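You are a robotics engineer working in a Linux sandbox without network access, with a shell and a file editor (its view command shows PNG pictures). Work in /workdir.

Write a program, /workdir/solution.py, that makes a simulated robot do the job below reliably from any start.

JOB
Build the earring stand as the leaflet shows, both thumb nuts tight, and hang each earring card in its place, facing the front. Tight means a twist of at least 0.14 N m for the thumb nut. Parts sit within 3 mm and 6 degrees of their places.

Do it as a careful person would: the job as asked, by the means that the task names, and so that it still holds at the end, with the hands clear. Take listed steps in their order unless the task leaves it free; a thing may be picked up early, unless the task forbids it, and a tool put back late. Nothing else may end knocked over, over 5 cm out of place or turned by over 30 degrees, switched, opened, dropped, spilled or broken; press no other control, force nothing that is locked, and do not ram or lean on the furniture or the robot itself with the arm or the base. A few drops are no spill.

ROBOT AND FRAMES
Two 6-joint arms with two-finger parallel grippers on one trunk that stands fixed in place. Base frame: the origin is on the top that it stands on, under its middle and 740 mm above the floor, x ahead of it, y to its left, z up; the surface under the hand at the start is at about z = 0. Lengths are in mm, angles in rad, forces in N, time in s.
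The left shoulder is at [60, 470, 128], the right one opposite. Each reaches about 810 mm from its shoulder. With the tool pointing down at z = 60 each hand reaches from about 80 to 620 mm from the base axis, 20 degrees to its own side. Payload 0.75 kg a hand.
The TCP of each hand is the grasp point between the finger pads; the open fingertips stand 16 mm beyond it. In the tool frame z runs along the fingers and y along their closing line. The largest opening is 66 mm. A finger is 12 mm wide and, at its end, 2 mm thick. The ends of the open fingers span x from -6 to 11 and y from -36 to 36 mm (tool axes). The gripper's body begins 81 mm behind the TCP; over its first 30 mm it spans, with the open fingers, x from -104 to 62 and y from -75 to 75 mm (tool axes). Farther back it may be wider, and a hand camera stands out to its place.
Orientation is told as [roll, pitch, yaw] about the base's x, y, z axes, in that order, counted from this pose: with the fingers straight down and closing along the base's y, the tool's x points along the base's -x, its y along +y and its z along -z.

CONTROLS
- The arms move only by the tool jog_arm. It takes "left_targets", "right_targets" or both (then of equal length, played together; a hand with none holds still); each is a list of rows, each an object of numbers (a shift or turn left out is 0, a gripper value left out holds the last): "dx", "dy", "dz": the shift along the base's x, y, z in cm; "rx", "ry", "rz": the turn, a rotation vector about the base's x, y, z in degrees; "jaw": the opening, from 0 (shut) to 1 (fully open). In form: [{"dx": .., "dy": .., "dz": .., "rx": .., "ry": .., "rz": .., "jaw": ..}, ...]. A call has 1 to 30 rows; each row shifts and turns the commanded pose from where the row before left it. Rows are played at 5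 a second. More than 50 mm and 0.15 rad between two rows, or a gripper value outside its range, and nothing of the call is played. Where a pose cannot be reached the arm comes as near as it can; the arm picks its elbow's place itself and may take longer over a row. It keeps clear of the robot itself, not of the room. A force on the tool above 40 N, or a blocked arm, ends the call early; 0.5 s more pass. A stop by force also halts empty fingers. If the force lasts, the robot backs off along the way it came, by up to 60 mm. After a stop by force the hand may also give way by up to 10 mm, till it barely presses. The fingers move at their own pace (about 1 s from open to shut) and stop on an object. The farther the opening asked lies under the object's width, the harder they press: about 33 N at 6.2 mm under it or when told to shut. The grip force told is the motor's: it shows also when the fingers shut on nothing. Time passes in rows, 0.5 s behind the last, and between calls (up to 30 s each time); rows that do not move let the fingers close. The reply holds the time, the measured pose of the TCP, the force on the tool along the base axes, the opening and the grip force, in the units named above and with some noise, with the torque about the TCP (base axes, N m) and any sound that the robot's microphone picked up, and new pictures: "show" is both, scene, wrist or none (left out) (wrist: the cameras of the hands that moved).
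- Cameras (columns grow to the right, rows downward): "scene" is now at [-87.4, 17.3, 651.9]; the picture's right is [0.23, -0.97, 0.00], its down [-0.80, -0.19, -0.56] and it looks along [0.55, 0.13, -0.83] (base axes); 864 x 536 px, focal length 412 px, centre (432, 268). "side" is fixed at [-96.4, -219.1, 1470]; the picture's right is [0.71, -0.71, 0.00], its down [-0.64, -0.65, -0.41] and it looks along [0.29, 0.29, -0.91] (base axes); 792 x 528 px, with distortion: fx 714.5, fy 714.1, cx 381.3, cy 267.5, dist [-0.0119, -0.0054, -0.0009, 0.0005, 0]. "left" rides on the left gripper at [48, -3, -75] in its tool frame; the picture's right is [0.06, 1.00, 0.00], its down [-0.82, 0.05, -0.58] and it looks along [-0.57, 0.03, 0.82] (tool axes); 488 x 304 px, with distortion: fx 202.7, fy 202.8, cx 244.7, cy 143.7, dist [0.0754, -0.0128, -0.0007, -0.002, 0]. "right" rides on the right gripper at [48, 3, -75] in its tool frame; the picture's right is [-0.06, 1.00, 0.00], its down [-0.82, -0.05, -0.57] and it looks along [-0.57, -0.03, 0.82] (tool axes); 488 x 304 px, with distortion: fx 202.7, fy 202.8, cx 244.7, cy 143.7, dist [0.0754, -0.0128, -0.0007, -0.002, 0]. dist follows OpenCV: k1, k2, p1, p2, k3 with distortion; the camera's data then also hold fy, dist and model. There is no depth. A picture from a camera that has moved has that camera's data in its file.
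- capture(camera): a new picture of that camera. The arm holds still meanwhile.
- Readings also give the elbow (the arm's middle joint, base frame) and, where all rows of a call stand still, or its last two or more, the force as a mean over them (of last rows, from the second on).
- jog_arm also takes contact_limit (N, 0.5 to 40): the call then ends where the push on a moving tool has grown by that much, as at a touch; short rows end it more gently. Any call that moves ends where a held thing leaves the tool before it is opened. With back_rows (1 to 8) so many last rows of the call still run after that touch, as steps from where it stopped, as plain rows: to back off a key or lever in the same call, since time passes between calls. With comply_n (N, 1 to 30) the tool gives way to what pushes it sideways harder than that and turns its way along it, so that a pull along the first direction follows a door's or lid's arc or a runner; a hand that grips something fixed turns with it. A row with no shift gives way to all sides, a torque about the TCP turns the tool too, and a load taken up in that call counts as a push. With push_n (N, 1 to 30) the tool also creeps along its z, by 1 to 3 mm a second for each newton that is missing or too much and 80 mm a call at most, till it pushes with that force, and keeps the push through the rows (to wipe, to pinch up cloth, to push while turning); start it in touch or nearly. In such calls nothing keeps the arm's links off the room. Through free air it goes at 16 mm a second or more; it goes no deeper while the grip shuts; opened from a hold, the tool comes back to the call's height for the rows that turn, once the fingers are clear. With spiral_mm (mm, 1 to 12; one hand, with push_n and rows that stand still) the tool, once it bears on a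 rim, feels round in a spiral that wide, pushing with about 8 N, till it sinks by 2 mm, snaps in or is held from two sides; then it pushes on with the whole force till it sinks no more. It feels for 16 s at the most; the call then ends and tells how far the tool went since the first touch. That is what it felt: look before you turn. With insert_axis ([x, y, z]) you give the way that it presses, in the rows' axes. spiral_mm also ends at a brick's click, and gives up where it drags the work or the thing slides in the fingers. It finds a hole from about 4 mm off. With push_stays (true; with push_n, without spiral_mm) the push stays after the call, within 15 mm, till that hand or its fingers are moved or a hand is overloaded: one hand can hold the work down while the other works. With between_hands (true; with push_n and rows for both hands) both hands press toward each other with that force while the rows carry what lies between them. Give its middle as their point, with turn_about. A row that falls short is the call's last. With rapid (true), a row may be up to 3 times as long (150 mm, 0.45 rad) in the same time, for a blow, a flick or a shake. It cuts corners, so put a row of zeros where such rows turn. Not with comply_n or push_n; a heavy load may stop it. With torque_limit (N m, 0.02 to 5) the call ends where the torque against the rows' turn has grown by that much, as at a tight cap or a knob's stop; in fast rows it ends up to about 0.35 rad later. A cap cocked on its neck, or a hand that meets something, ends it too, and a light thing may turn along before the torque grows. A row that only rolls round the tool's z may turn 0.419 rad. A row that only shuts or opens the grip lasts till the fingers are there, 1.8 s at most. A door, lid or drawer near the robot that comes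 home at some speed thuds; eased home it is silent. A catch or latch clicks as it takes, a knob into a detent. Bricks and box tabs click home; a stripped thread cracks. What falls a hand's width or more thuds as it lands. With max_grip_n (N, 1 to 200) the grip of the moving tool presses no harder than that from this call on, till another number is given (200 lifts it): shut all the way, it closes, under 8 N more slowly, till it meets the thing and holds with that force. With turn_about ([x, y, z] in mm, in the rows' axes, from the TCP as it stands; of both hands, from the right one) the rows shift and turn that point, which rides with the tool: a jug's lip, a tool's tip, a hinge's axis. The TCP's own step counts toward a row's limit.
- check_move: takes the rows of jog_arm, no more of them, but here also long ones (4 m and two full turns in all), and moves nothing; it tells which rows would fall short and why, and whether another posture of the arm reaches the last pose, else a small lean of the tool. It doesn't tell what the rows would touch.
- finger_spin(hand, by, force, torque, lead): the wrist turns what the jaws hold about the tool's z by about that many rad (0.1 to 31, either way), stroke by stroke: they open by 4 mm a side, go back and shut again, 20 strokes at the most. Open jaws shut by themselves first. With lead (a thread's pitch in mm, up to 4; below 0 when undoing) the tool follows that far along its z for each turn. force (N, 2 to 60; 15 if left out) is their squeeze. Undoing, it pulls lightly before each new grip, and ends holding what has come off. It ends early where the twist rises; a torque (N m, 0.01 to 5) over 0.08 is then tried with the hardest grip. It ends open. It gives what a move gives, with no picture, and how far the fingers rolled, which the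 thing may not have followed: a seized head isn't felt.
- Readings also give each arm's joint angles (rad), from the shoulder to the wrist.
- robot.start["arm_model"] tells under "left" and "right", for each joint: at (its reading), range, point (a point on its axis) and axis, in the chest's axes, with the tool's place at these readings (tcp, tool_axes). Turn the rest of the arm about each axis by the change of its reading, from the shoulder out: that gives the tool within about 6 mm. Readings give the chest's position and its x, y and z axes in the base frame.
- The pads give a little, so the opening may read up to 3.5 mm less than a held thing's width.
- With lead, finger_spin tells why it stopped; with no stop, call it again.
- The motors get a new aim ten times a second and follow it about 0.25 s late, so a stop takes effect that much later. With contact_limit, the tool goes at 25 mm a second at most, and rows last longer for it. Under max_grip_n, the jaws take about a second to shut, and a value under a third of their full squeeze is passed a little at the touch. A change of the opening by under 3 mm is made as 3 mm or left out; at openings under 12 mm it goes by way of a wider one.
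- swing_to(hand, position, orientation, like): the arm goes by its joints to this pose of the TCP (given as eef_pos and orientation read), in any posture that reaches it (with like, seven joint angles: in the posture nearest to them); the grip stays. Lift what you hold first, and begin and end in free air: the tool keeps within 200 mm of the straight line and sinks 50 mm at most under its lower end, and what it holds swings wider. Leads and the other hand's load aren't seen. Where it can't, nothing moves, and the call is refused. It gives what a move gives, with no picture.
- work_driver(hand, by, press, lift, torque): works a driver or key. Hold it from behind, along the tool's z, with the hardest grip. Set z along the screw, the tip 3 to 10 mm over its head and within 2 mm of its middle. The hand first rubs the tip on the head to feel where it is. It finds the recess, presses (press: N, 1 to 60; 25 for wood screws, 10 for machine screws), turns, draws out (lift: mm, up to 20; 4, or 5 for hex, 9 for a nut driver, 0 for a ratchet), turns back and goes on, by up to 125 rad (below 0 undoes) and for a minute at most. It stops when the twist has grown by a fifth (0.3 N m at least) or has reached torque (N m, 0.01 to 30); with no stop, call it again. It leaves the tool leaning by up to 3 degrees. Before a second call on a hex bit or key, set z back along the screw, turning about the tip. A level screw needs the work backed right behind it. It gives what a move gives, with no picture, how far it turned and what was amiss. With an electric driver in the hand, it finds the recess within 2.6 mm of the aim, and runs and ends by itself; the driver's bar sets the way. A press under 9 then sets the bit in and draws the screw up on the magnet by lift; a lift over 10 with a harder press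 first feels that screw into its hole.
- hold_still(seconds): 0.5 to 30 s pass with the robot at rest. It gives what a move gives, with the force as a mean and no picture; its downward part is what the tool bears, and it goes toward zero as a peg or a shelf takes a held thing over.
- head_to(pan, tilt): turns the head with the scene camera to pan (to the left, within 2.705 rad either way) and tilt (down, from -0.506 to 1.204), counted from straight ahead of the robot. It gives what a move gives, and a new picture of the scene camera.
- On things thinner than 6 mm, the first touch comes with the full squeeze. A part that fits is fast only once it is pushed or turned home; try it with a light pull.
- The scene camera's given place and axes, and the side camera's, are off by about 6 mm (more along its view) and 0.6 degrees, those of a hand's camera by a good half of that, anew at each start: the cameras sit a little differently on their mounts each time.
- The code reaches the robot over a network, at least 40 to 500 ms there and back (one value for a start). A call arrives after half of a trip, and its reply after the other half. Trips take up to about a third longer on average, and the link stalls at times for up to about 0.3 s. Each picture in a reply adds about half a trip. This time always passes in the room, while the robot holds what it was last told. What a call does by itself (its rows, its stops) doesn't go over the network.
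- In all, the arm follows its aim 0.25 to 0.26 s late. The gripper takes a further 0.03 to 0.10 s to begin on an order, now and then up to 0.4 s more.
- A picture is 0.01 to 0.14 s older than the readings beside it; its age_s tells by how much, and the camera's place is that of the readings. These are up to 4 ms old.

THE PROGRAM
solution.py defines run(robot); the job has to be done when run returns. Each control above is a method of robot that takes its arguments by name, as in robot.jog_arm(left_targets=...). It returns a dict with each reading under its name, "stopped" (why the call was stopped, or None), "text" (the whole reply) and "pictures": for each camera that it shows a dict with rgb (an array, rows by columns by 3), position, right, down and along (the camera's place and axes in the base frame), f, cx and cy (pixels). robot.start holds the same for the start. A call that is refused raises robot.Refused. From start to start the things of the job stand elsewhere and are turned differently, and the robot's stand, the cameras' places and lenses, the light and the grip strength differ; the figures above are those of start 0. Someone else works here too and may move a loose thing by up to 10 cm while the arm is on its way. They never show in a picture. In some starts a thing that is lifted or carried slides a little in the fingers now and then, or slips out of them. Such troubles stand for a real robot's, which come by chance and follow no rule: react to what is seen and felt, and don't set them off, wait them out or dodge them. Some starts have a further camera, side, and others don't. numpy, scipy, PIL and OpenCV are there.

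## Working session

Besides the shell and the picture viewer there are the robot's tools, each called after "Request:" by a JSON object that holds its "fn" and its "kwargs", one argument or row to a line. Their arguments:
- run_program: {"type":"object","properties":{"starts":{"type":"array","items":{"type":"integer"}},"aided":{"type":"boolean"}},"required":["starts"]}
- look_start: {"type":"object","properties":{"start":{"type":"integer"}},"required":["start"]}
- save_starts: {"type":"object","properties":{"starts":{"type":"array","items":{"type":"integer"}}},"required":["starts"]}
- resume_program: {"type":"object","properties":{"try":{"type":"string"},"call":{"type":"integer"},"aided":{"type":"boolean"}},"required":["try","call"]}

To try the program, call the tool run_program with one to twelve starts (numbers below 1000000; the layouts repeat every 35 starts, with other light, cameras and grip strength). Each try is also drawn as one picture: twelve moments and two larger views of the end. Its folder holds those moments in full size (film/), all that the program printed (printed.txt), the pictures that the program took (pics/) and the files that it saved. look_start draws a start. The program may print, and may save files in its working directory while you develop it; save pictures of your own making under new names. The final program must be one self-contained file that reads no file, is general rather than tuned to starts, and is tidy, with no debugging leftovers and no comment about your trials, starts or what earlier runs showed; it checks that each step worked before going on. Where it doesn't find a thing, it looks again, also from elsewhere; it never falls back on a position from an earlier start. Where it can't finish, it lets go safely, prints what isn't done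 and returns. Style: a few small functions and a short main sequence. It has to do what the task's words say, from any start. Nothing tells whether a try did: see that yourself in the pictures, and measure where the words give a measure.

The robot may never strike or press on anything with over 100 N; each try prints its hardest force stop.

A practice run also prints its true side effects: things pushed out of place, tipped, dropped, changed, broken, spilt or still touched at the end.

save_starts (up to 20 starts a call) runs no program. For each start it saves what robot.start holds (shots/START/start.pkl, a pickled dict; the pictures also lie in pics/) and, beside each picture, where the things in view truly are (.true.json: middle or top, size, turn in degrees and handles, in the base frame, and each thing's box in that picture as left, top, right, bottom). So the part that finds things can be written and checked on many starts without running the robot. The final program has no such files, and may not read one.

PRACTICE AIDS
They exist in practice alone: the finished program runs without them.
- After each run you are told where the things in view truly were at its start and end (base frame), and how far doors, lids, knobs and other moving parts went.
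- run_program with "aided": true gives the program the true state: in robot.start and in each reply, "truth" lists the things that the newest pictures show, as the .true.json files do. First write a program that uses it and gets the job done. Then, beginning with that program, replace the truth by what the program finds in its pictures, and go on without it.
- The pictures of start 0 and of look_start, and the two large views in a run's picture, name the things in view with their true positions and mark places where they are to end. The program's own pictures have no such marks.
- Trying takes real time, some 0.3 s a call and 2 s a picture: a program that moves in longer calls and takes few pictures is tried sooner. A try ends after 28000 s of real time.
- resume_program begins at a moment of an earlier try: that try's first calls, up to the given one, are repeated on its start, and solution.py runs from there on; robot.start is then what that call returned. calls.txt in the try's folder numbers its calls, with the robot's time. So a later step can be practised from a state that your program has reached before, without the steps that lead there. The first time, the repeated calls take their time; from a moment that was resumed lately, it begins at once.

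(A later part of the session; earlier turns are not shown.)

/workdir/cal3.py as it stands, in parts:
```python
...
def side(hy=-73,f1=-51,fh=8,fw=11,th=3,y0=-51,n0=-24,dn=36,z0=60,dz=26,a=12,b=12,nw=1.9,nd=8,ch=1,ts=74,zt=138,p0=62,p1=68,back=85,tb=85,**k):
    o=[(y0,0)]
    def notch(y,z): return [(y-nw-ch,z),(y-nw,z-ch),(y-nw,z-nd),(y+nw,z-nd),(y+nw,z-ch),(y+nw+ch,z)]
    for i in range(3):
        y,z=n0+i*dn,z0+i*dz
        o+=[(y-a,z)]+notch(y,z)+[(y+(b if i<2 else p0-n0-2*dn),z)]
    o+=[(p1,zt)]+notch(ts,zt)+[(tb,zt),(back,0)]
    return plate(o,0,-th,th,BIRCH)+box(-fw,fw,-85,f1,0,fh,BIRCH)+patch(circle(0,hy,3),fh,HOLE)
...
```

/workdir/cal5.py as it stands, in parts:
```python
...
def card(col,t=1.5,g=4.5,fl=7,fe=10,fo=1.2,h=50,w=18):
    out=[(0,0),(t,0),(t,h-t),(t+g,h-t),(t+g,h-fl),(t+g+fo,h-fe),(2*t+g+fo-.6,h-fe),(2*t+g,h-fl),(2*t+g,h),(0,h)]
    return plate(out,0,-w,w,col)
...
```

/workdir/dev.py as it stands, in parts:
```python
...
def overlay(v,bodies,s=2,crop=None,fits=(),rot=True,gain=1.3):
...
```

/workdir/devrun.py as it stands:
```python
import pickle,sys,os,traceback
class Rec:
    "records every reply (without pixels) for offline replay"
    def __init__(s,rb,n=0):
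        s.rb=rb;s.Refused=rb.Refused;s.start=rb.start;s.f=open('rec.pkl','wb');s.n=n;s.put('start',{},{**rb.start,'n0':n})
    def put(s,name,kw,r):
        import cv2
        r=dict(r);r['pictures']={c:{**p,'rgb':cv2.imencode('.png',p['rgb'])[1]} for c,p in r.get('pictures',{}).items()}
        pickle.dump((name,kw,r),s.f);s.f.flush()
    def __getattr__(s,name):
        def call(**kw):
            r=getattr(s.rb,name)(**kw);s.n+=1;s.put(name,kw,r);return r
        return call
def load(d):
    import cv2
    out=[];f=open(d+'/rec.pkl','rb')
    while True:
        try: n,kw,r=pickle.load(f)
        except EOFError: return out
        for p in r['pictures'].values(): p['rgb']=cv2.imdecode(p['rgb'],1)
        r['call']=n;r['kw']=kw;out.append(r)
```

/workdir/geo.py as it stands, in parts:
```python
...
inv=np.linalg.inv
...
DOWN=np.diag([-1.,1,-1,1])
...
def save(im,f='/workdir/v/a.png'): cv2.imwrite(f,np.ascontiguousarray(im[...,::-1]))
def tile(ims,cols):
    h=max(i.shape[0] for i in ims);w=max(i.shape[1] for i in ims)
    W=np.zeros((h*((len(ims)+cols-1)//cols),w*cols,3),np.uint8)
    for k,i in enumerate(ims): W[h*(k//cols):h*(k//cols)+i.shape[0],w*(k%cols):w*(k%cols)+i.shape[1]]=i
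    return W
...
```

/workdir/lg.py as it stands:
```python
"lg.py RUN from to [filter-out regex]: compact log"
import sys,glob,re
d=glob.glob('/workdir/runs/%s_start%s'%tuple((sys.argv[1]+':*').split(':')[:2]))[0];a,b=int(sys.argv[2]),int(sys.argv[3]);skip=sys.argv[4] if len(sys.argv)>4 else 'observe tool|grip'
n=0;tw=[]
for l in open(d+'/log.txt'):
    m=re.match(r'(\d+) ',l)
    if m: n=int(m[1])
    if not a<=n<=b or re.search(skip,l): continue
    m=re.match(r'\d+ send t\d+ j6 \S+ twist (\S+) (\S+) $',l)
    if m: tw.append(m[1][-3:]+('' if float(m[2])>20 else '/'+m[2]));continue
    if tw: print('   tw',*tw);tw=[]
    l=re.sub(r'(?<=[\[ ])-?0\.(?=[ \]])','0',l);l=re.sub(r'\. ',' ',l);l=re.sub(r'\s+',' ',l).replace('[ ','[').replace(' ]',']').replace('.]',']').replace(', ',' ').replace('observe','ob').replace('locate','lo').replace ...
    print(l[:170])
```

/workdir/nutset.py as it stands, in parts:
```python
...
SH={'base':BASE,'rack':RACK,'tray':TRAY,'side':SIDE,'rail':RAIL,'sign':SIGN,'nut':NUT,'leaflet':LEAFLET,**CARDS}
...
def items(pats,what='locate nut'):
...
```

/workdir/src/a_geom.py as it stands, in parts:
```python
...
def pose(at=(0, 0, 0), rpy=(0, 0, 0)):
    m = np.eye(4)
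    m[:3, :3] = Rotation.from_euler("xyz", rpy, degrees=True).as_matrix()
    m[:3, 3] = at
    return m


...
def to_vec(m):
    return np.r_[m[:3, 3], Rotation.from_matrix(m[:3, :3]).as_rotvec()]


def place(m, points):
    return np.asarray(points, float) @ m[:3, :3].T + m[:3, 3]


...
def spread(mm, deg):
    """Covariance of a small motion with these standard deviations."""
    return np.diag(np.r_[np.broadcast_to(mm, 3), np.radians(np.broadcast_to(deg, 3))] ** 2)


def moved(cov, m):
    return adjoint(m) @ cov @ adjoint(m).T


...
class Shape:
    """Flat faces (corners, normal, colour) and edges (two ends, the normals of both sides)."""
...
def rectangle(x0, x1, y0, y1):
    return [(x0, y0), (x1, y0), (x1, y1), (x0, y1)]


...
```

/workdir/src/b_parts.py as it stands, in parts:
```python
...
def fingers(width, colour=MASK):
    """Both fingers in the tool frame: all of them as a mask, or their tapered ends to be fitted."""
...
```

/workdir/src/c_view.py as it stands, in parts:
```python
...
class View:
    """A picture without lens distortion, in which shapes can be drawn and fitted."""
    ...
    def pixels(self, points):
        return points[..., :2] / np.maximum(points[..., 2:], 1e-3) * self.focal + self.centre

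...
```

```bash
cd /workdir
for s in 1 2 3 4 5 7 8 9 10 11 14 15; do echo "$s: $(grep -h 'TROUBLE' runs/031_start$s/log.txt | cut -c1-70 | sed 's/TROUBLE//' | tr '\n' ';')"; done; cat slides.py; python3 lg.py 031:7 315 330; python3 lg.py 031:9 193 206
```

```text
1: 58  fit_side a side does not go onto its stud;595  fit_card the stand is not where it was;599  fit_card a move was cut short: stopped in row 20 (left han;
2: 564  fit_card a move was cut short: stopped in row 8 (left hand;
3: 57  fit_nut a nut is not where it was;
4: 29  fit_side a move was cut short: stopped in row 5 (left hand);
5: 169  fit_nut a nut is not where it was;388  fetch_tray the tray is not where it was;
7: 315  fit_bar the rail is not between the fingers;328  fit_bar the rail is not between the fingers;341  fit_bar the rail is not between the fingers;
8: 413  fetch_tray the tray is not where it was;
9: 188  fit_nut a move was cut short: stopped in row 17 (left hand;201  fit_bar the rail is not between the fingers;214  fit_bar the rail is not between the fingers;227  fit_bar the rail is not between the fingers;
10: 
11: 
14: 450  fit_card the black is not between the fingers;
15: 
import glob,re,sys
for d in sorted(sum([glob.glob('runs/%s_*'%a) for a in sys.argv[1:]],[])):
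    try: T=open(d+'/log.txt').read().split('\n')
    except: continue
    first=False;o=[]
    for l in T:
        if 'STEP' in l: first=True
        m=re.match(r'(\d+) +locate (\w+) tool (\w+) (\S+)/\d+ \[(.*)\]',l)
        if m and first:
            first=False;v=[float(x) for x in m[5].split()]
            big=m[3]=='False' or max(map(abs,v[:3]))>2 or max(map(abs,v[3:]))>3
            o.append('%s:%s%s'%(m[1],m[2][:4],'(%s %s)'%(m[4],' '.join('%.0f'%x for x in v)) if big else ''))
    print(d[5:],' '.join(x if '(' in x else '.' for x in o))
315 TROUBLE fit_bar the rail is not between the fingers 
316 t621 r5 [402 345 90] err [-0.5 0.6 -0.4] [0.2 0.1 0] F [-0.4 1.0 -1.2] w 10.0 
317 t625 r15 [201 649 270] err [1.3 0.2 -1] [0 0.1 0] F [0.0 -2.0 -2.7] w 10.0 
stand [-4 7 12 0 0 -1] 
rack [-6 13 8 0 0 -1] 
tray [-1 5 8 0 0 -1] 
319 t635 r14 [351 353 76] err [-0.8 -0.2 -0.1] [0.2 0.2 0.2] F [-0.9 -0.3 0.4] w 11.0 
320 ob rack 0.75 [-7.1 10.9 -0.4] [0 0.1 -1.1] 
320 lo rail rack True 0.88/66 [0 0 0 0.1 0 0] 
321 t638 r6 [395 348 76] err [-1.2 -0.4 0] [-0.1 0 0] F [-1.8 0.5 0.4] w 11.0 
322 ob rack 0.75 [0.3 -0.9 0.3] [0.1 -0.4 -0.1] 
323 t639 r2 [397 349 63] err [0.1 -0.1 0.3] [-0.1 -0.2 0] F [-0.4 -1.0 1.3] w 11.0 
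324 t641 r3 [402 346 61] err [5.3 -2.5 15.2] [-1 -2 -0.1] F [-9.3 5.6 21.6] w 11.0 
325 t642 r3 [402 345 61] err [5.7 -3 14.9] [-1.4 -2.4 -0.2] F [-6.0 4.9 23.8] w 11.0 
326 t644 r3 [403 345 61] err [6 -3.1 14.7] [-1.5 -2.6 -0.2] F [-5.6 3.8 26.1] w 11.0 
328 TROUBLE fit_bar the rail is not between the fingers 
329 t648 r5 [403 346 90] err [-0.1 -0.1 -1.2] [0.1 0.1 -0.2] F [0.9 0.1 -1.4] w 11.0 
330 t652 r15 [198 649 270] err [0.2 0.2 -1.2] [0.1 -0.1 -0.1] F [-0.5 -1.1 -2.1] w 11.0 
stand [0 1 12 0 0 0] 
rack [-5 9 12 0 0 -1] 
tray [0 0 9 1 0 0] 
193 ob rack 0.80 [-0.8 0.7 -0.1] [0.1 -0.1 0.1] 
193 lo rail rack True 0.90/95 [0.1 0 0 0 0 0] 
194 t384 r6 [404 341 77] err [-1.4 0.2 -1.1] [0.1 0 0] F [-2.1 0.2 -0.2] w 11.0 
195 ob rack 0.83 [0.1 0 0.8] [0.1 -0.1 0.1] 
196 t386 r2 [406 341 64] err [0.5 -0.2 0.2] [-0.1 -0.3 -0.1] F [1.1 -0.5 0.0] w 11.0 
197 t387 r3 [411 336 60] err [4.9 -5.5 12.9] [-1.2 -1.8 -0.1] F [-5.6 0.3 18.0] w 11.0 
198 t388 r2 [411 336 60] err [5.4 -5.4 12.8] [-1.2 -2 -0.2] F [-6.2 1.2 21.7] w 11.0 
199 t390 r2 [412 336 60] err [5.8 -4.9 13] [-0.9 -2.2 -0.2] F [-6.8 0.7 23.2] w 11.0 
201 TROUBLE fit_bar the rail is not between the fingers 
202 t394 r4 [410 338 90] err [-0.1 1.8 -0.1] [0.3 0.1 0] F [0.2 0.2 -1.2] w 11.0 
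203 t398 r15 [201 633 269] err [1 2.4 -1.8] [0.3 0.1 0.1] F [-0.5 -0.9 -1.1] w 11.0 
stand [3 -5 4 0 0 1] 
rack [3 -10 4 0 0 0] 
tray [2 -3 3 0 0 0] 
nut [285 49 0] 
205 t408 r14 [341 341 75] err [-0.7 1.5 -1.4] [0.2 0.3 0] F [1.0 0.3 0.6] w 11.0 
206 ob rack 0.77 [3.4 -8.6 -0.4] [0.2 0 0.4] 
206 lo rail rack True 0.87/113 [-0.2 -0.1 0 -0.6 0 -0.1] 
```

```bash
cd /workdir; cat > t19.py <<'E'
from dev import *
ims=[]
for s,cam,h in ((3,'scene','right'),(9,'scene','right'),(3,'scene','left'),(3,'left','right'),(0,'side','left'),(0,'side','right')):
    st=pickle.load(open('/workdir/shots/%d/start.pkl'%s,'rb'))
    if cam not in st['pictures']: continue
    v=View(st['pictures'][cam]);T=pose(st[h+'_eef_pos'],np.degrees(st[h+'_orientation']))@DOWN
    u=v.pixels(place(inv(v.pose)@T,(-20,0,-70)));k=4
    im=cv2.resize(np.clip((v.rgb/255.)**.5*255,0,255).astype(np.uint8),None,fx=k,fy=k,interpolation=cv2.INTER_CUBIC)
    P=v.pixels(place(inv(v.pose)@T,[(x,y,-81) for x,y in rectangle(-104,62,-75,75)]))
    cv2.polylines(im,[np.rint((P+.5)*k).astype(np.int32)],True,(255,0,0),1)
    ims.append(cv2.getRectSubPix(im,(640,560),tuple(((u+.5)*k).tolist())))
save(tile(ims,3))
E
python3 t19.py
```

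```text
(no output)
```

View /workdir/v/a.png

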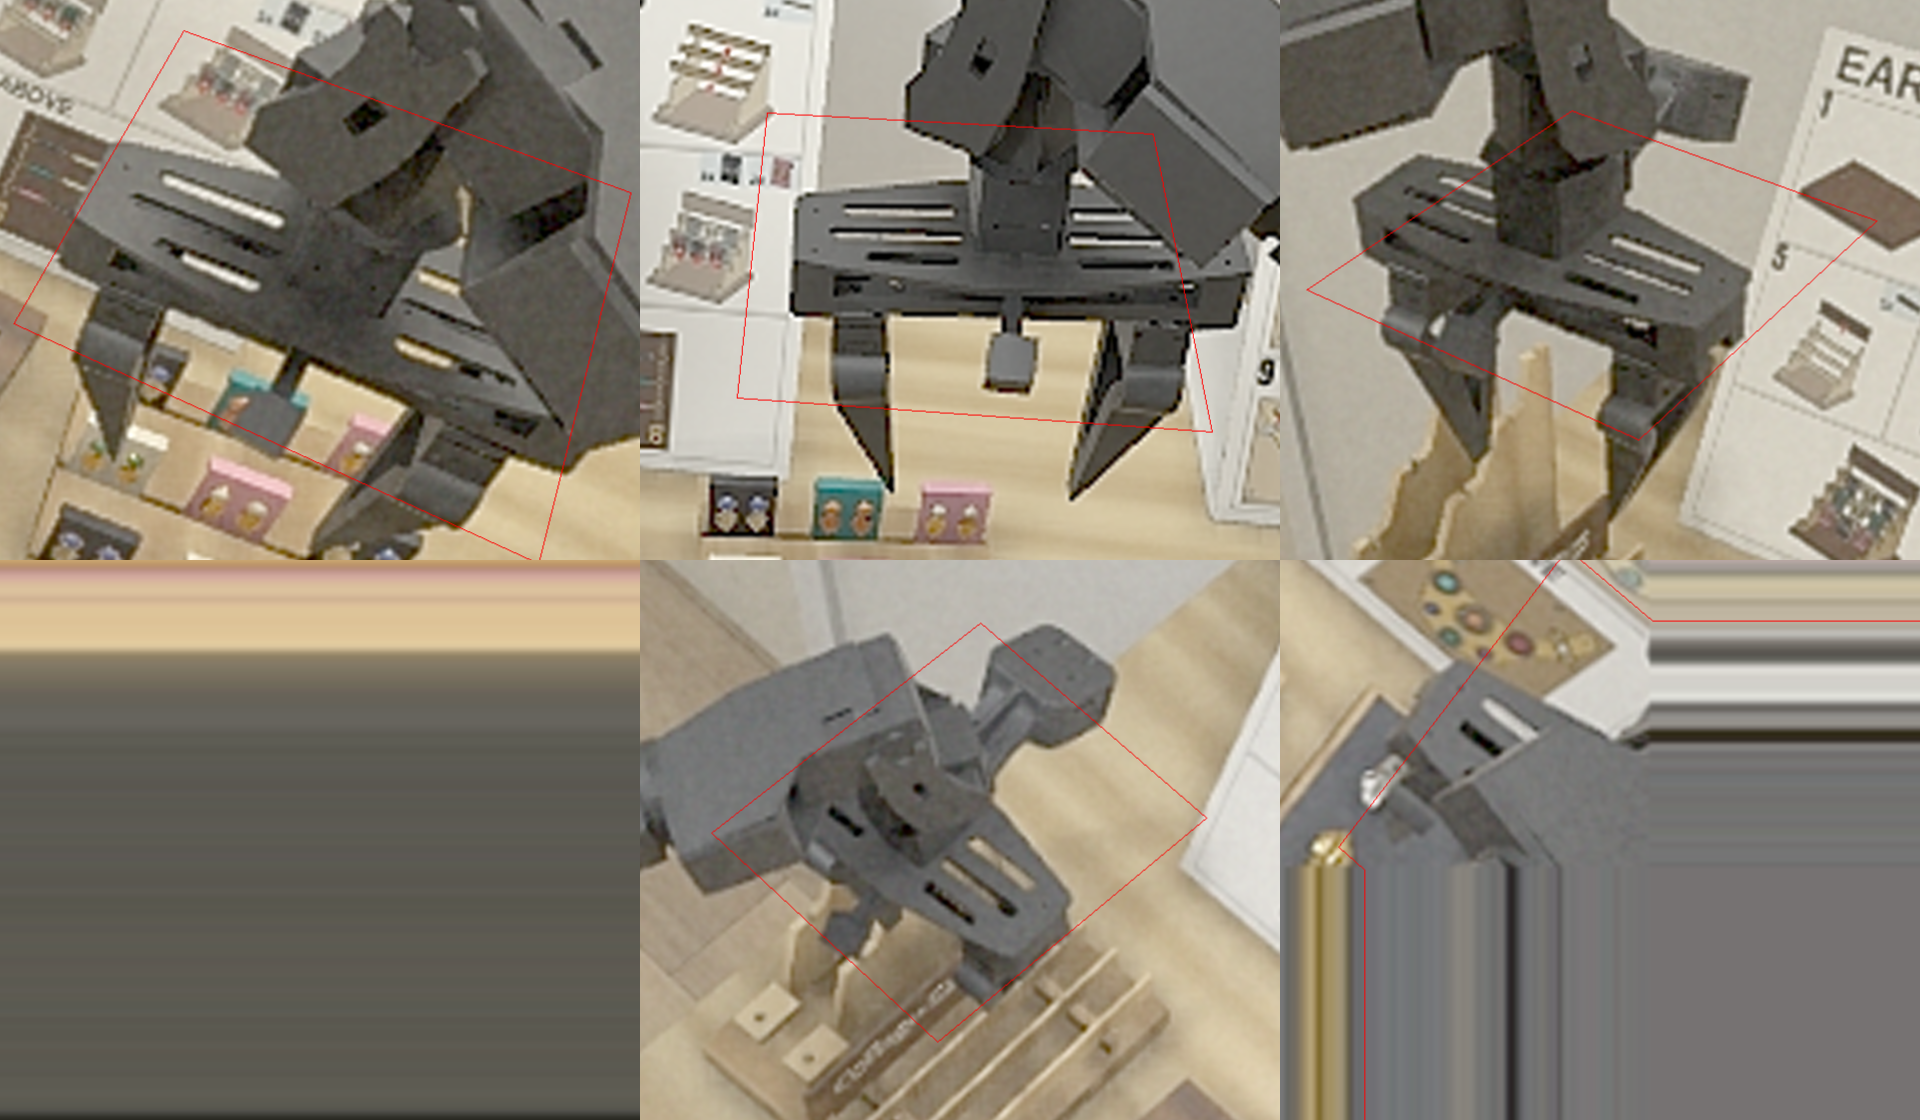

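```bash
cd /workdir; python3 lg.py 031:3 54 64 'observe tool|grip|rows'; echo; python3 lg.py 031:5 166 176 'observe tool|grip|rows'; echo;  python3 lg.py 031:5 383 392 'observe tool|grip|rows [0-9] '; echo; python3 lg.py 031:8 408 417 'observe tool|grip|rows [0-9] '; echo; python3 lg.py 031:14 443 460 ; python3 slides.py 031
```

```text
55 STEP 2 fit_nut 
57 ob stand 0.00 [0 0 0] [0 0 0] 
57 ob tray 0.96 [1.6 -3 1.5] [-0.4 -0.6 0.1] 
57 lo nut table False 0.19/20 [0 0 0 0 0 0] 
57 lo nut table False 0.00/6 [0 0 0 0 0 0] 
57 TROUBLE fit_nut a nut is not where it was 
stand [-4 -7 7 0 0 0] 
rack [-5 -10 8 0 0 0] 
tray [-4 -5 5 0 0 0] 
nut [197 -42 0] 
nut [227 116 0] 
62 ob stand 0.00 [0 0 0] [0 0 0] 
62 ob tray 0.91 [-4.7 -5.5 0.2] [0 0 -0.2] 
62 lo nut table True 0.69/19 [-1.6 0.3 -0.2 0 0 0] 
64 lo nut table True 0.59/23 [-0.5 1.1 -0.2 0 0 0] 

166 FINAL 0.0 [0 0 0.27 0.35 0.28 0.31 0.22 0.25 0.22 0.17 0.09 0.15 0.2 0.35 0.33] 
167 STEP 3 fit_nut 
169 ob stand 0.00 [0 0 0] [0 0 0] 
169 ob tray 0.85 [2.1 -1 0] [-0.1 -0.4 -0.1] 
169 lo nut table False 0.06/17 [0 0 0 0 0 0] 
169 lo nut table False 0.00/9 [0 0 0 0 0 0] 
169 TROUBLE fit_nut a nut is not where it was 
stand [-2 0 -4 0 0 0] 
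rack [-1 -1 -2 0 0 0] 
tray [-1 -1 -5 0 0 0] 
nut [228 -41 0] 
174 ob stand 0.00 [0 0 0] [0 0 0] 
174 ob tray 0.93 [-0.5 -1.6 0.5] [0 0 -0.1] 
174 lo nut table True 0.71/22 [-1.5 0.7 -0.2 0 0 0] 
176 lo nut table True 0.66/26 [0.3 0.1 -0.3 0 0 0] 

385 t826 r21 [211 1 38] err [9.7 2.6 0] [0.3 0 0.8] F [3.1 -1.8 -1.0] w 27.9 
388 ob tray 0.12 [0 0 0] [0 0 0] 
388 ob tray 0.11 [0 0 0] [0 0 0] 
388 ob tray 0.14 [0 0 0] [0 0 0] 
388 TROUBLE fetch_tray the tray is not where it was 
390 t840 r25 [195 639 270] err [-0.5 -0.6 -2.2] [-0.3 -0.1 0.1] F [-1.2 -0.7 -1.2] w 65.7 
stand [-2 1 -3 0 0 0] 
rack [0 0 -2 0 0 0] 
tray [25 17 -3 1 1 35] 
391 STEP 9 fit_card 
392 t854 r27 [167 -13 88] err [2.3 -1.1 0.7] [-0.3 -0.1 0.3] F [-0.6 3.6 -0.6] w 25.7 

410 t797 r20 [213 3 37] err [6.3 3 -0.7] [0.1 -0.3 0.3] F [1.8 -0.2 -0.7] w 27.7 
413 ob tray 0.16 [0 0 0] [0 0 0] 
413 ob tray 0.16 [0 0 0] [0 0 0] 
413 ob tray 0.19 [0 0 0] [0 0 0] 
413 TROUBLE fetch_tray the tray is not where it was 
415 t810 r24 [197 642 271] err [0.5 -1.6 -0.7] [0 0 -0.2] F [-0.9 -0.9 -0.6] w 65.4 
stand [3 -2 -1 0 0 0] 
rack [2 4 -2 0 0 0] 
tray [29 24 -2 1 0 29] 
416 STEP 9 fit_card 
417 t824 r26 [181 -8 88] err [1.6 -0.3 1.9] [-0.1 -0.1 0.2] F [-1.0 3.6 0.0] w 25.5 

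443 ob tray 0.70 [-0.4 -0.3 -0.5] [-0.2 -0.1 0] 
443 lo black tray True 0.69/47 [0 0 0 0.1 0.1 -0.1] 
444 t898 r2 [173 -83 75] err [0.5 -0.2 -3.5] [0.6 0.2 0.1] F [0.9 -4.5 -0.2] w 26.0 
445 t899 r1 [172 -83 73] err [0 -0.1 -5] [0.3 -0.2 0] F [0.5 -3.2 0.0] w 26.0 
446 t900 r1 [172 -82 76] err [-0.2 0.3 -2.1] [0.4 -0.1 -0.1] F [0.6 -0.9 0.3] w 26.0 
447 t901 r2 [172 -82 65] err [-0.3 0.3 -3.3] [0.3 -0.1 -0.1] F [1.2 -4.7 0.6] w 26.0 
448 t902 r1 [172 -83 67] err [0 0.1 -0.8] [0.1 -0.1 -0.1] F [-0.5 -0.1 -1.1] w 26.0 
450 TROUBLE fit_card the black is not between the fingers 
451 t908 r5 [176 -86 105] err [0.3 -1.2 0.9] [-0.3 0 -0.1] F [-0.3 -0.7 1.5] w 26.0 
453 t916 r33 [202 635 271] err [1.4 -1.2 -0.1] [-0.3 0.3 -0.3] F [-1.1 -1.4 -1.6] w 26.0 
stand [1 -1 9 0 0 0] 
rack [-3 7 8 1 0 0] 
tray [-2 1 8 1 0 0] 
456 t931 r32 [174 -81 92] err [0.4 -0.4 1] [-0.4 0.1 0.4] F [-1.0 4.1 -0.6] w 26.0 
457 ob tray 0.57 [-1.9 0.4 0] [-0.3 0 -0.6] 
457 ob tray 0.57 [-1.9 0.4 0] [-0.3 0 -0.6] 
457 ob tray 0.57 [-1.9 0.5 0] [-0.3 0 -0.6] 
457 lo black tray True 0.57/59 [0.1 -6 0.2 7.6 0.1 0] 
458 t933 r2 [166 -83 74] err [-0.2 -0.4 -5] [0.4 0.4 -0.3] F [2.1 -4.1 0.0] w 26.0 
459 t934 r1 [166 -83 74] err [0.3 0 -4.7] [0.6 0.1 0.2] F [0.1 -2.2 0.2] w 26.0 
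460 t935 r1 [166 -83 76] err [0.2 -0.1 -2.9] [0.1 0 0.2] F [1.1 -6.1 -0.7] w 26.0 
031_start1 16:side(0.42 0 0 0 -0 -0 -0) . . . . . . . . . 582:pink(0.50 -2 0 -0 -0 -1 -0) 613:pink(0.38 -2 -0 -2 2 2 0)
031_start10 . . . . . . . . . . . . .
031_start11 . . . . . . . . . 477:teal(0.76 -3 -0 -0 -1 -1 -0) . . .
031_start14 . 32:side(0.46 0 -4 -3 -4 -0 -0) . . . . 466:blac(0.77 -0 -0 -1 3 -0 0) . . . . . .
031_start15 . . . . . . . . . . . . .
031_start2 . . . . . . . . . 516:teal(0.71 0 -0 -1 -3 0 0) . .
031_start3 . . . . . . . . . . . . .
031_start4 .
031_start5 . . . . . . 431:blac(0.55 0 -0 -1 -3 2 0) . . . . . .
031_start7 . . . . . . . . . .
031_start8 . . . . . . . . . . . . .
031_start9 . . . . . . . . .
```

```bash
cd /workdir; python3 - <<'E'
from dev import *
for s in (3,5,9):
    n,c=pickle.load(open('runs/031_start%d/cp_0.pkl'%s,'rb'));print(s,[p.at[:3,3].round() for p in c.parts if p.name=='nut'])
E
grep -E "^(449|450) grip" runs/031_start14/log.txt; python3 lg.py 031:1 12 58 'observe tool|grip|rows [0-2] |observe' | cut -c1-110 | head -40; python3 ov.py 031:1 16 20 595 601 s=2
```

```text
3 [array([198., -45.,   0.]), array([227., 116.,   0.])]
5 [array([284., -60.,   0.]), array([239.,  19.,   0.])]
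9 [array([231.,  25.,   0.]), array([285., -79.,   0.])]
449 grip (0,) 0.0 25.6
450 grip (26.0,) 26.0 0.1
12 t37 r4 [371 455 75] err [0.4 0.6 -0.2] [0 -0.1 -0.3] F [0.1 -1.1 1.2] w 31.9 
14 t41 r4 [370 457 98] err [-0.7 0.2 -1.2] [-0.1 0.2 0.1] F [0.1 0.1 -1.1] w 6.1 
15 t44 r14 [375 123 100] err [0.8 0.7 -1.1] [0.2 0.3 0.1] F [-1.6 1.4 -0.8] w 5.0 
16 lo side tool False 0.42/131 [0 0 0 0 0 0] 
17 t46 r3 [389 107 97] err [1.3 1.4 2.3] [-0.1 -0.1 0.5] F [-1.5 2.3 -0.4] w 5.0 
19 t49 r5 [389 105 94] err [1.1 -0.5 9.4] [-1 -0.9 -0.1] F [0.3 -0.5 13.6] w 5.1 
20 t51 r5 [375 125 98] err [-0.4 1.6 -2.7] [-0.1 0.2 -0.1] F [2.7 -3.1 -0.5] w 5.0 
21 lo side tool False 0.35/129 [0 0 0 0 0 0] 
22 t53 r4 [389 109 96] err [0.6 2.8 2] [-0.2 -0.2 0] F [-3.2 2.5 1.6] w 5.0 
25 t57 r5 [392 105 93] err [3.6 -1.1 9] [-0.5 -0.8 0.3] F [-0.1 1.1 12.9] w 5.1 
26 t59 r5 [375 121 98] err [-0.6 -2.4 -2.6] [0.2 0.5 -0.1] F [2.3 -2.7 -0.3] w 5.0 
27 lo side tool False 0.38/165 [0 0 0 0 0 0] 
28 t61 r3 [389 107 96] err [0.7 0.6 1.8] [0 0.1 0.1] F [-2.6 3.9 1.4] w 5.0 
30 t64 r4 [389 104 93] err [0.8 -2 9.1] [-0.8 -0.7 -0.1] F [-2.0 2.1 14.5] w 5.1 
31 t66 r5 [375 123 98] err [-0.8 -0.9 -2.4] [0 0.1 0.1] F [2.0 -2.8 -0.9] w 5.0 
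32 lo side tool False 0.37/131 [0 0 0 0 0 0] 
33 t68 r3 [389 107 96] err [0.6 1 1.8] [0.1 0 0.1] F [-2.1 3.3 1.8] w 5.0 
35 t71 r4 [389 104 93] err [1.1 -2.1 9] [-0.6 -0.6 0.1] F [-1.0 1.0 12.9] w 5.1 
36 t73 r5 [376 122 99] err [-0.2 -0.9 -1.4] [0 -0.2 0] F [1.3 -2.0 -0.6] w 5.0 
37 lo side tool False 0.38/129 [0 0 0 0 0 0] 
38 t75 r3 [389 107 95] err [0.5 1.1 0.9] [0 0 0.3] F [-2.1 1.5 1.0] w 5.0 
40 t78 r5 [389 104 93] err [1.3 -2 9] [-0.6 -0.6 -0.3] F [-1.1 1.9 13.6] w 5.1 
41 t80 r5 [375 123 100] err [-1.2 0.1 -0.8] [0.1 0.2 -0.1] F [2.6 -2.5 -0.1] w 5.0 
42 lo side tool False 0.40/131 [0 0 0 0 0 0] 
43 t82 r4 [389 106 96] err [1.2 0.2 1.5] [0.1 0.1 0.2] F [-2.3 1.3 -0.1] w 5.0 
45 t85 r4 [388 105 93] err [0.1 -0.9 8.4] [-0.8 -0.6 0.1] F [-1.8 1.9 12.2] w 5.1 
46 t86 r5 [375 123 100] err [-0.8 -0.6 -0.7] [0 0 0.1] F [2.3 -3.1 0.0] w 5.0 
47 lo side tool False 0.35/126 [0 0 0 0 0 0] 
48 t88 r3 [389 107 96] err [0.9 1.1 1.7] [0.1 -0.2 0.1] F [-2.2 2.3 0.6] w 5.0 
51 t92 r5 [388 103 93] err [0.6 -2.7 8.4] [-0.6 -0.7 0.1] F [-1.6 1.1 12.3] w 5.1 
52 t94 r5 [377 125 99] err [1.3 0.8 -1.5] [0 -0.1 0] F [2.4 -2.9 -1.0] w 5.0 
53 lo side tool False 0.39/130 [0 0 0 0 0 0] 
54 t96 r3 [390 108 95] err [1.7 2.1 1.1] [0.1 -0.2 0.1] F [-2.3 2.5 1.2] w 5.0 
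57 t100 r5 [390 104 93] err [2.3 -1.8 8.4] [-0.6 -0.7 0.1] F [-0.9 0.4 12.8] w 5.1 
58 t102 r5 [376 122 99] err [0.5 -1.3 -1.9] [0 0.2 -0.2] F [1.6 -2.8 -1.5] w 5.0 
58 TROUBLE fit_side a side does not go onto its stud 
```

View /workdir/v/a.png

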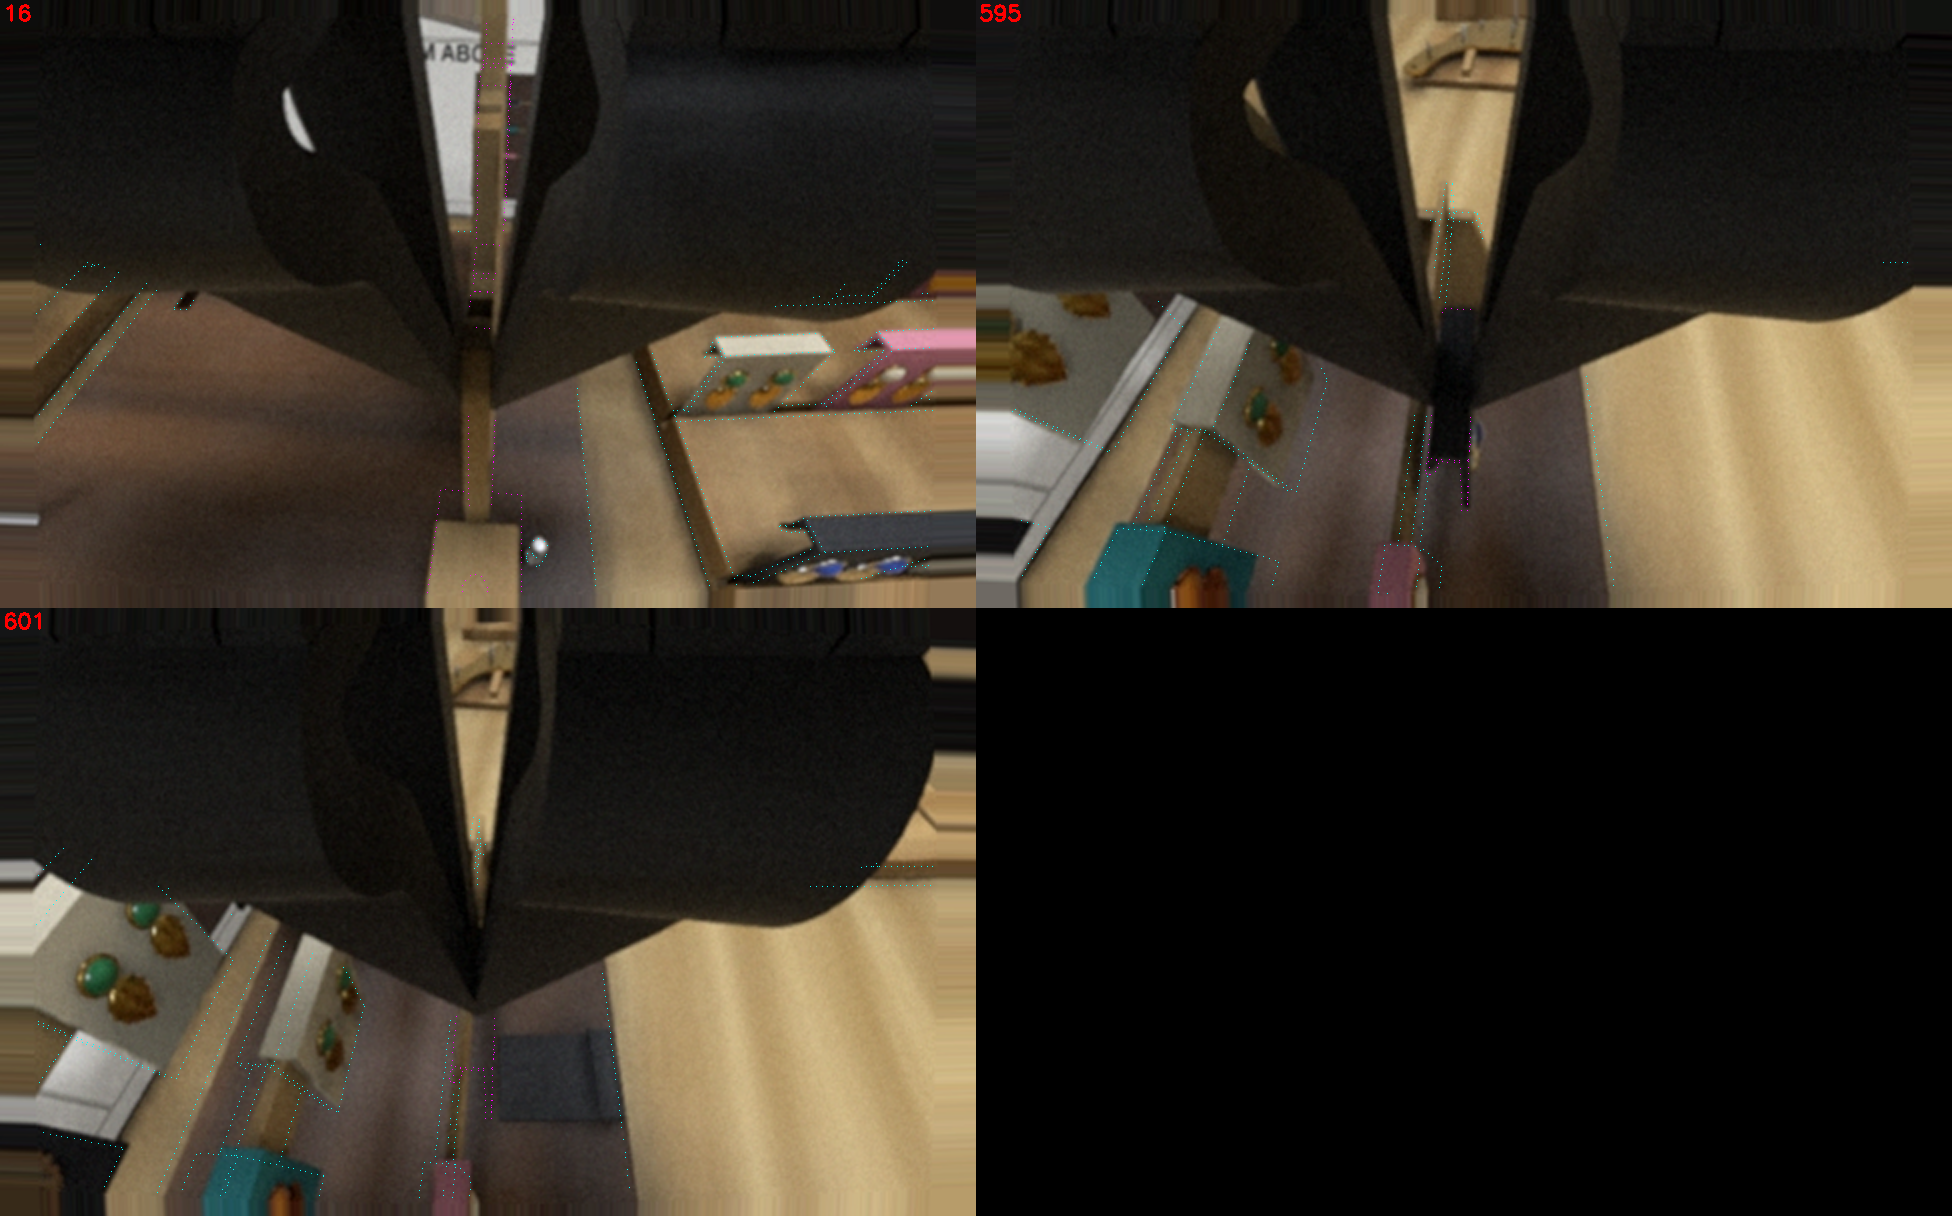

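```bash
cd /workdir; python3 ov.py 031:3 57 62 s=2; cp v/a.png v/b.png; python3 ov.py 031:14 443 457 s=2; python3 -c "
import cv2,numpy as np
cv2.imwrite('v/a.png',cv2.resize(np.r_[cv2.imread('v/b.png'),cv2.imread('v/a.png')],None,fx=.75,fy=.75,interpolation=cv2.INTER_AREA))"; python3 lg.py 031:14 460 466
```

```text
460 t935 r1 [166 -83 76] err [0.2 -0.1 -2.9] [0.1 0 0.2] F [1.1 -6.1 -0.7] w 26.0 
461 t936 r1 [166 -80 65] err [-0.4 2.2 -4.2] [0.3 0.1 0] F [1.1 -0.1 0.0] w 26.0 
462 t938 r1 [166 -83 69] err [0 -0.2 0.4] [0.1 -0.1 0] F [-0.4 4.9 0.3] w 26.0 
464 t941 r5 [166 -81 82] err [-0.1 1.5 -5.5] [0.3 0 -0.1] F [0.9 -1.7 -0.2] w 6.9 
465 t947 r24 [216 173 175] err [1.1 0.7 0.8] [0 -0.2 0] F [0.4 -1.1 0.3] w 6.9 
466 ob stand 0.71 [0 -2.1 -0.4] [-0.1 0.5 -0.3] 
466 lo black tool True 0.77/45 [-0.4 -0.1 -1.1 3.1 -0.4 0] 
```

View /workdir/v/a.png

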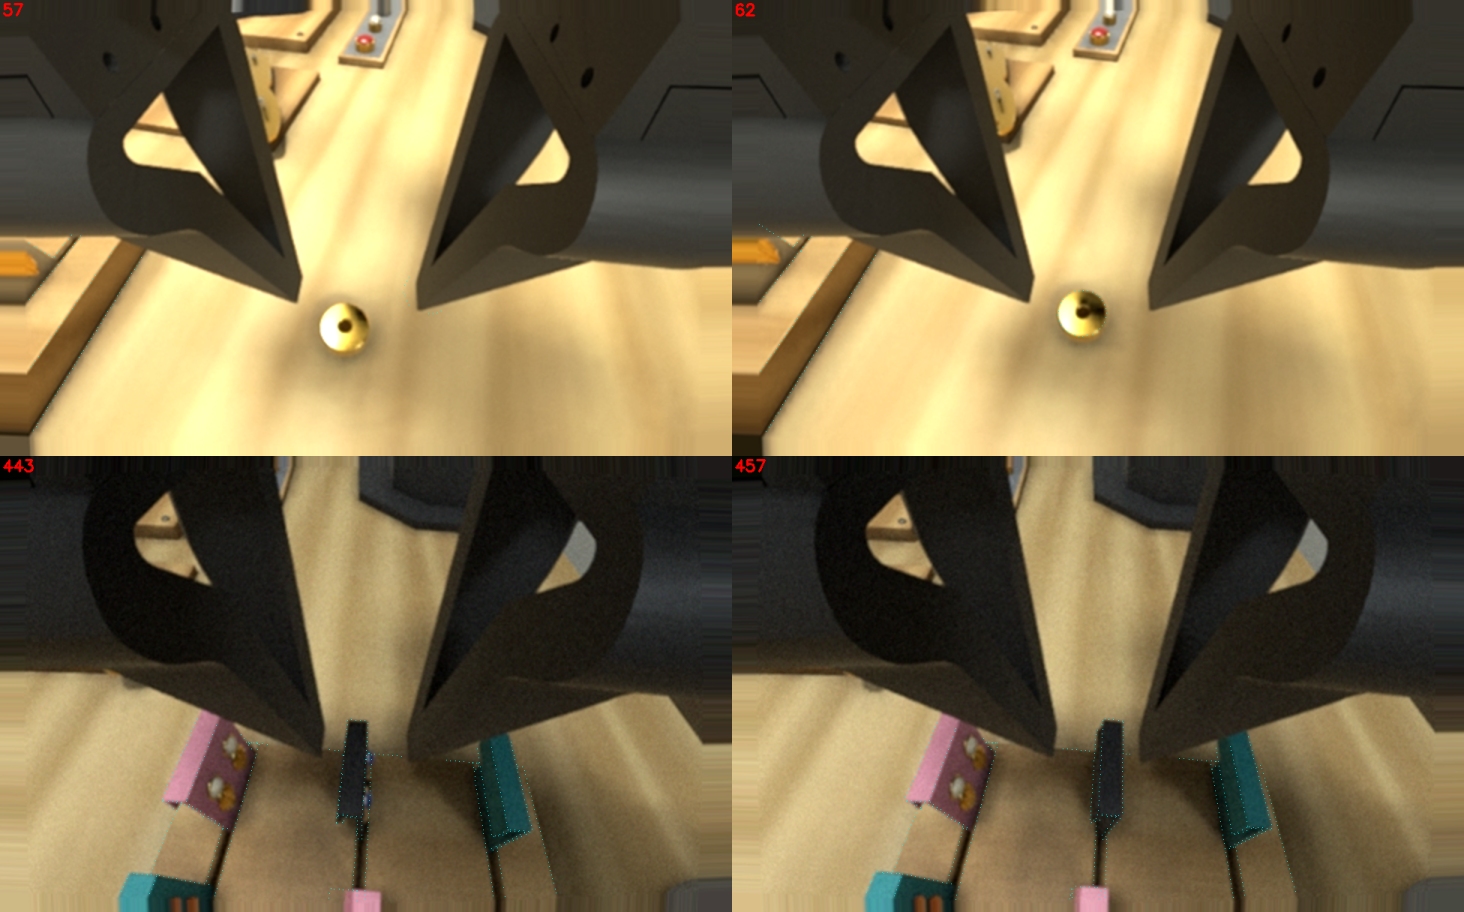

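```bash
cd /workdir; python3 lg.py 031:1 574 601 'observe tool|grip|rows [0-9] '; for s in 1 5 14; do grep -E "locate (black|cream|teal|pink) stand" runs/031_start$s/log.txt | sed 's/ \+/ /g; s/locate //; s/stand //' | tr '\n' ';' | cut -c1-900; echo; done
```

```text
574 ob tray 0.51 [0.4 -0.8 0.4] [0.3 -0.1 -0.3] 
574 ob tray 0.50 [0.4 -0.9 0.4] [0.3 -0.1 -0.3] 
574 ob tray 0.51 [0.4 -0.9 0.4] [0.3 -0.1 -0.3] 
574 lo pink tray True 0.63/59 [-0.5 -6.5 0.4 8.5 -0.1 -0.1] 
581 t1106 r15 [377 232 120] err [0.1 0.2 3.1] [0 0 0.1] F [-0.5 -0.5 1.2] w 7.0 
582 ob stand 0.52 [0.7 -2 1.1] [-0.1 0.4 -0.3] 
582 ob stand 0.53 [0.7 -2 1.1] [-0.1 0.4 -0.3] 
582 ob stand 0.52 [0.7 -2.1 1.1] [-0.1 0.4 -0.3] 
582 lo pink tool True 0.50/42 [-2.2 0.2 -0.2 -0.3 -1.4 0] 
587 ob stand 0.52 [0 0.3 -0.1] [-0.2 0 0.1] 
587 ob stand 0.53 [0 0.3 -0.1] [-0.2 0 0.1] 
587 ob stand 0.52 [0 0.3 -0.1] [-0.2 0 0.1] 
587 lo pink stand True 0.67/46 [1.6 -0.1 0.5 -2.4 -0.1 0.1] 
587 STEP 16 fit_card 
588 t1117 r11 [234 2 82] err [-0.6 0.9 -1.7] [0.2 -0.3 -0.4] F [-1.3 2.6 -0.5] w 26.1 
589 ob tray 0.56 [1.1 0.7 -0.1] [0.2 -0.2 -0.2] 
589 ob tray 0.56 [1.1 0.8 -0.1] [0.1 -0.2 -0.2] 
589 ob tray 0.56 [1.1 0.7 -0.1] [0.1 -0.2 -0.2] 
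589 lo black tray True 0.54/58 [0.1 -2.7 0.1 3.2 0 -0.1] 
594 t1127 r11 [380 183 117] err [-1.2 1.5 0.6] [-0.2 -0.2 0.2] F [-0.3 -1.0 1.1] w 7.0 
595 ob stand 0.37 [0 0 0] [0 0 0] 
595 ob stand 0.36 [0 0 0] [0 0 0] 
595 ob stand 0.36 [0 0 0] [0 0 0] 
595 TROUBLE fit_card the stand is not where it was 
597 t1134 r19 [192 648 272] err [0.3 1.8 -0.2] [0 0.2 0.2] F [-0.6 -0.9 -1.5] w 7.0 
stand [0 4 5 1 0 0] 
rack [-1 4 6 1 0 -1] 
tray [-2 -1 3 0 0 0] 
599 send t1146 j6 -47 twist 0.05 0.0 stopped in row 20 (left hand): the held thing left the tool; the commanded 
599 TROUBLE fit_card a move was cut short: stopped in row 20 (left hand): the held thing left the tool; the commanded pose is now the measured one 
601 FAILED 16 a move was cut short: stopped in row 20 (left hand): the held thing left the tool; the commanded pose is now the measured one 
496 black True 0.67/60 [ 0.2 -1.1 -0.6 5.3 -0. -0.1];512 cream True 0.61/53 [ 0.2 -1.7 0. -0.1 -0.1 0.1];527 black True 0.59/54 [ 0.7 -1.1 0.4 5.2 0. 0.1];545 teal True 0.77/52 [-1.5 0.9 0.1 0.4 0. -0.1];558 cream True 0.61/58 [-0.6 0.3 0.2 1.6 -0. -0. ];572 teal True 0.54/44 [-0.4 -0.5 0.3 0.7 -0. -0.3];587 pink True 0.67/46 [ 1.6 -0.1 0.5 -2.4 -0.1 0.1];627 pink True 0.52/66 [ 1.7 -1.5 0.3 -0.8 -0.1 -0.2];

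405 black True 0.65/61 [-4. 0.8 -0.2 0.1 -0. -0.2];419 cream False 0.40/49 [0. 0. 0. 0. 0. 0.];436 black True 0.64/61 [ 2.1 0.5 0.3 1.3 -0.2 -0.2];452 teal True 0.85/50 [ 0.7 -0.7 -0.3 1.6 0.1 0. ];465 cream True 0.65/55 [ 1.4 -0.2 -0.1 -0. 0. -0.5];478 teal True 0.72/53 [ 0.2 0.5 0.3 0.7 -0.1 -0.2];492 pink True 0.70/56 [ 1.6 -0.1 -0.1 -0.7 0. 0. ];506 black True 0.74/54 [ 0. 0.4 -0. 0.6 -0.1 -0. ];520 pink True 0.65/53 [ 0.8 0.5 0. 0.4 -0.1 -0.1];

427 black True 0.72/62 [ 0.1 -0.6 -0.1 4.3 -0.1 -0.1];441 cream True 0.52/58 [-0.8 -1.1 0.5 -0.7 -0.1 0.2];471 black True 0.46/57 [ 0. 0.1 0.6 -0.2 -0. -0.2];484 teal True 0.71/50 [-0. 0.4 -0.1 0.6 0. -0.2];497 cream True 0.71/52 [ 0.4 0.5 0.6 0.5 -0. -0.2];511 teal True 0.72/63 [1.7 0.2 0.5 1.5 0. 0.1];527 pink True 0.60/54 [ 0.7 0.6 0.3 -0.1 0. -0.3];543 black True 0.64/51 [-0. 0.3 0.2 0.7 0. 0. ];562 pink True 0.59/73 [-0.8 -0.2 -0.4 -3.5 -0. 0. ];
```

```bash
cd /workdir; cat > t20.py <<'E'
from nutset import *
ims=[]
for d,n,l,v,t,w,parts in items(['031_start1'],r'^(553|567|582|595|613) +observe stand'):
    if ims and ims[-1][0]==n: continue
    F=parts[0][2];cam=v.pose
    sh=sum((SH[k].at(inv(F)@m) for k,f_,m in parts if f_=='stand'),Shape());oth=[(SH[k],inv(cam)@m) for k,f_,m in parts if f_!='stand']+[(fingers(w),inv(cam)@t)]
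    f=Fit(v,sh,inv(cam)@F,moved(spread(4,2),inv(F)@t),oth);e=to_vec(inv(t)@cam@f.pose@inv(F)@t)
    print(n,round(f.share,2),f.count,e[:3].round(1),np.degrees(e[3:]).round(1))
    ims.append((n,overlay(v,[(sh,f.pose),*oth],fits=[f],gain=1.8)))
save(tile([i for _,i in ims[-3:-1]],2))
E
python3 t20.py
```

```text
553 0.46 340 [-0.  0. -0.] [-0.   0.  -0.1]
582 0.52 471 [0.1 0.  0. ] [-0. -0. -0.]
595 0.38 305 [-1.4  1.4  1.3] [-0.3  1.2 -0.6]
613 0.5 341 [0.  0.  0.1] [-0. -0. -0.]
```

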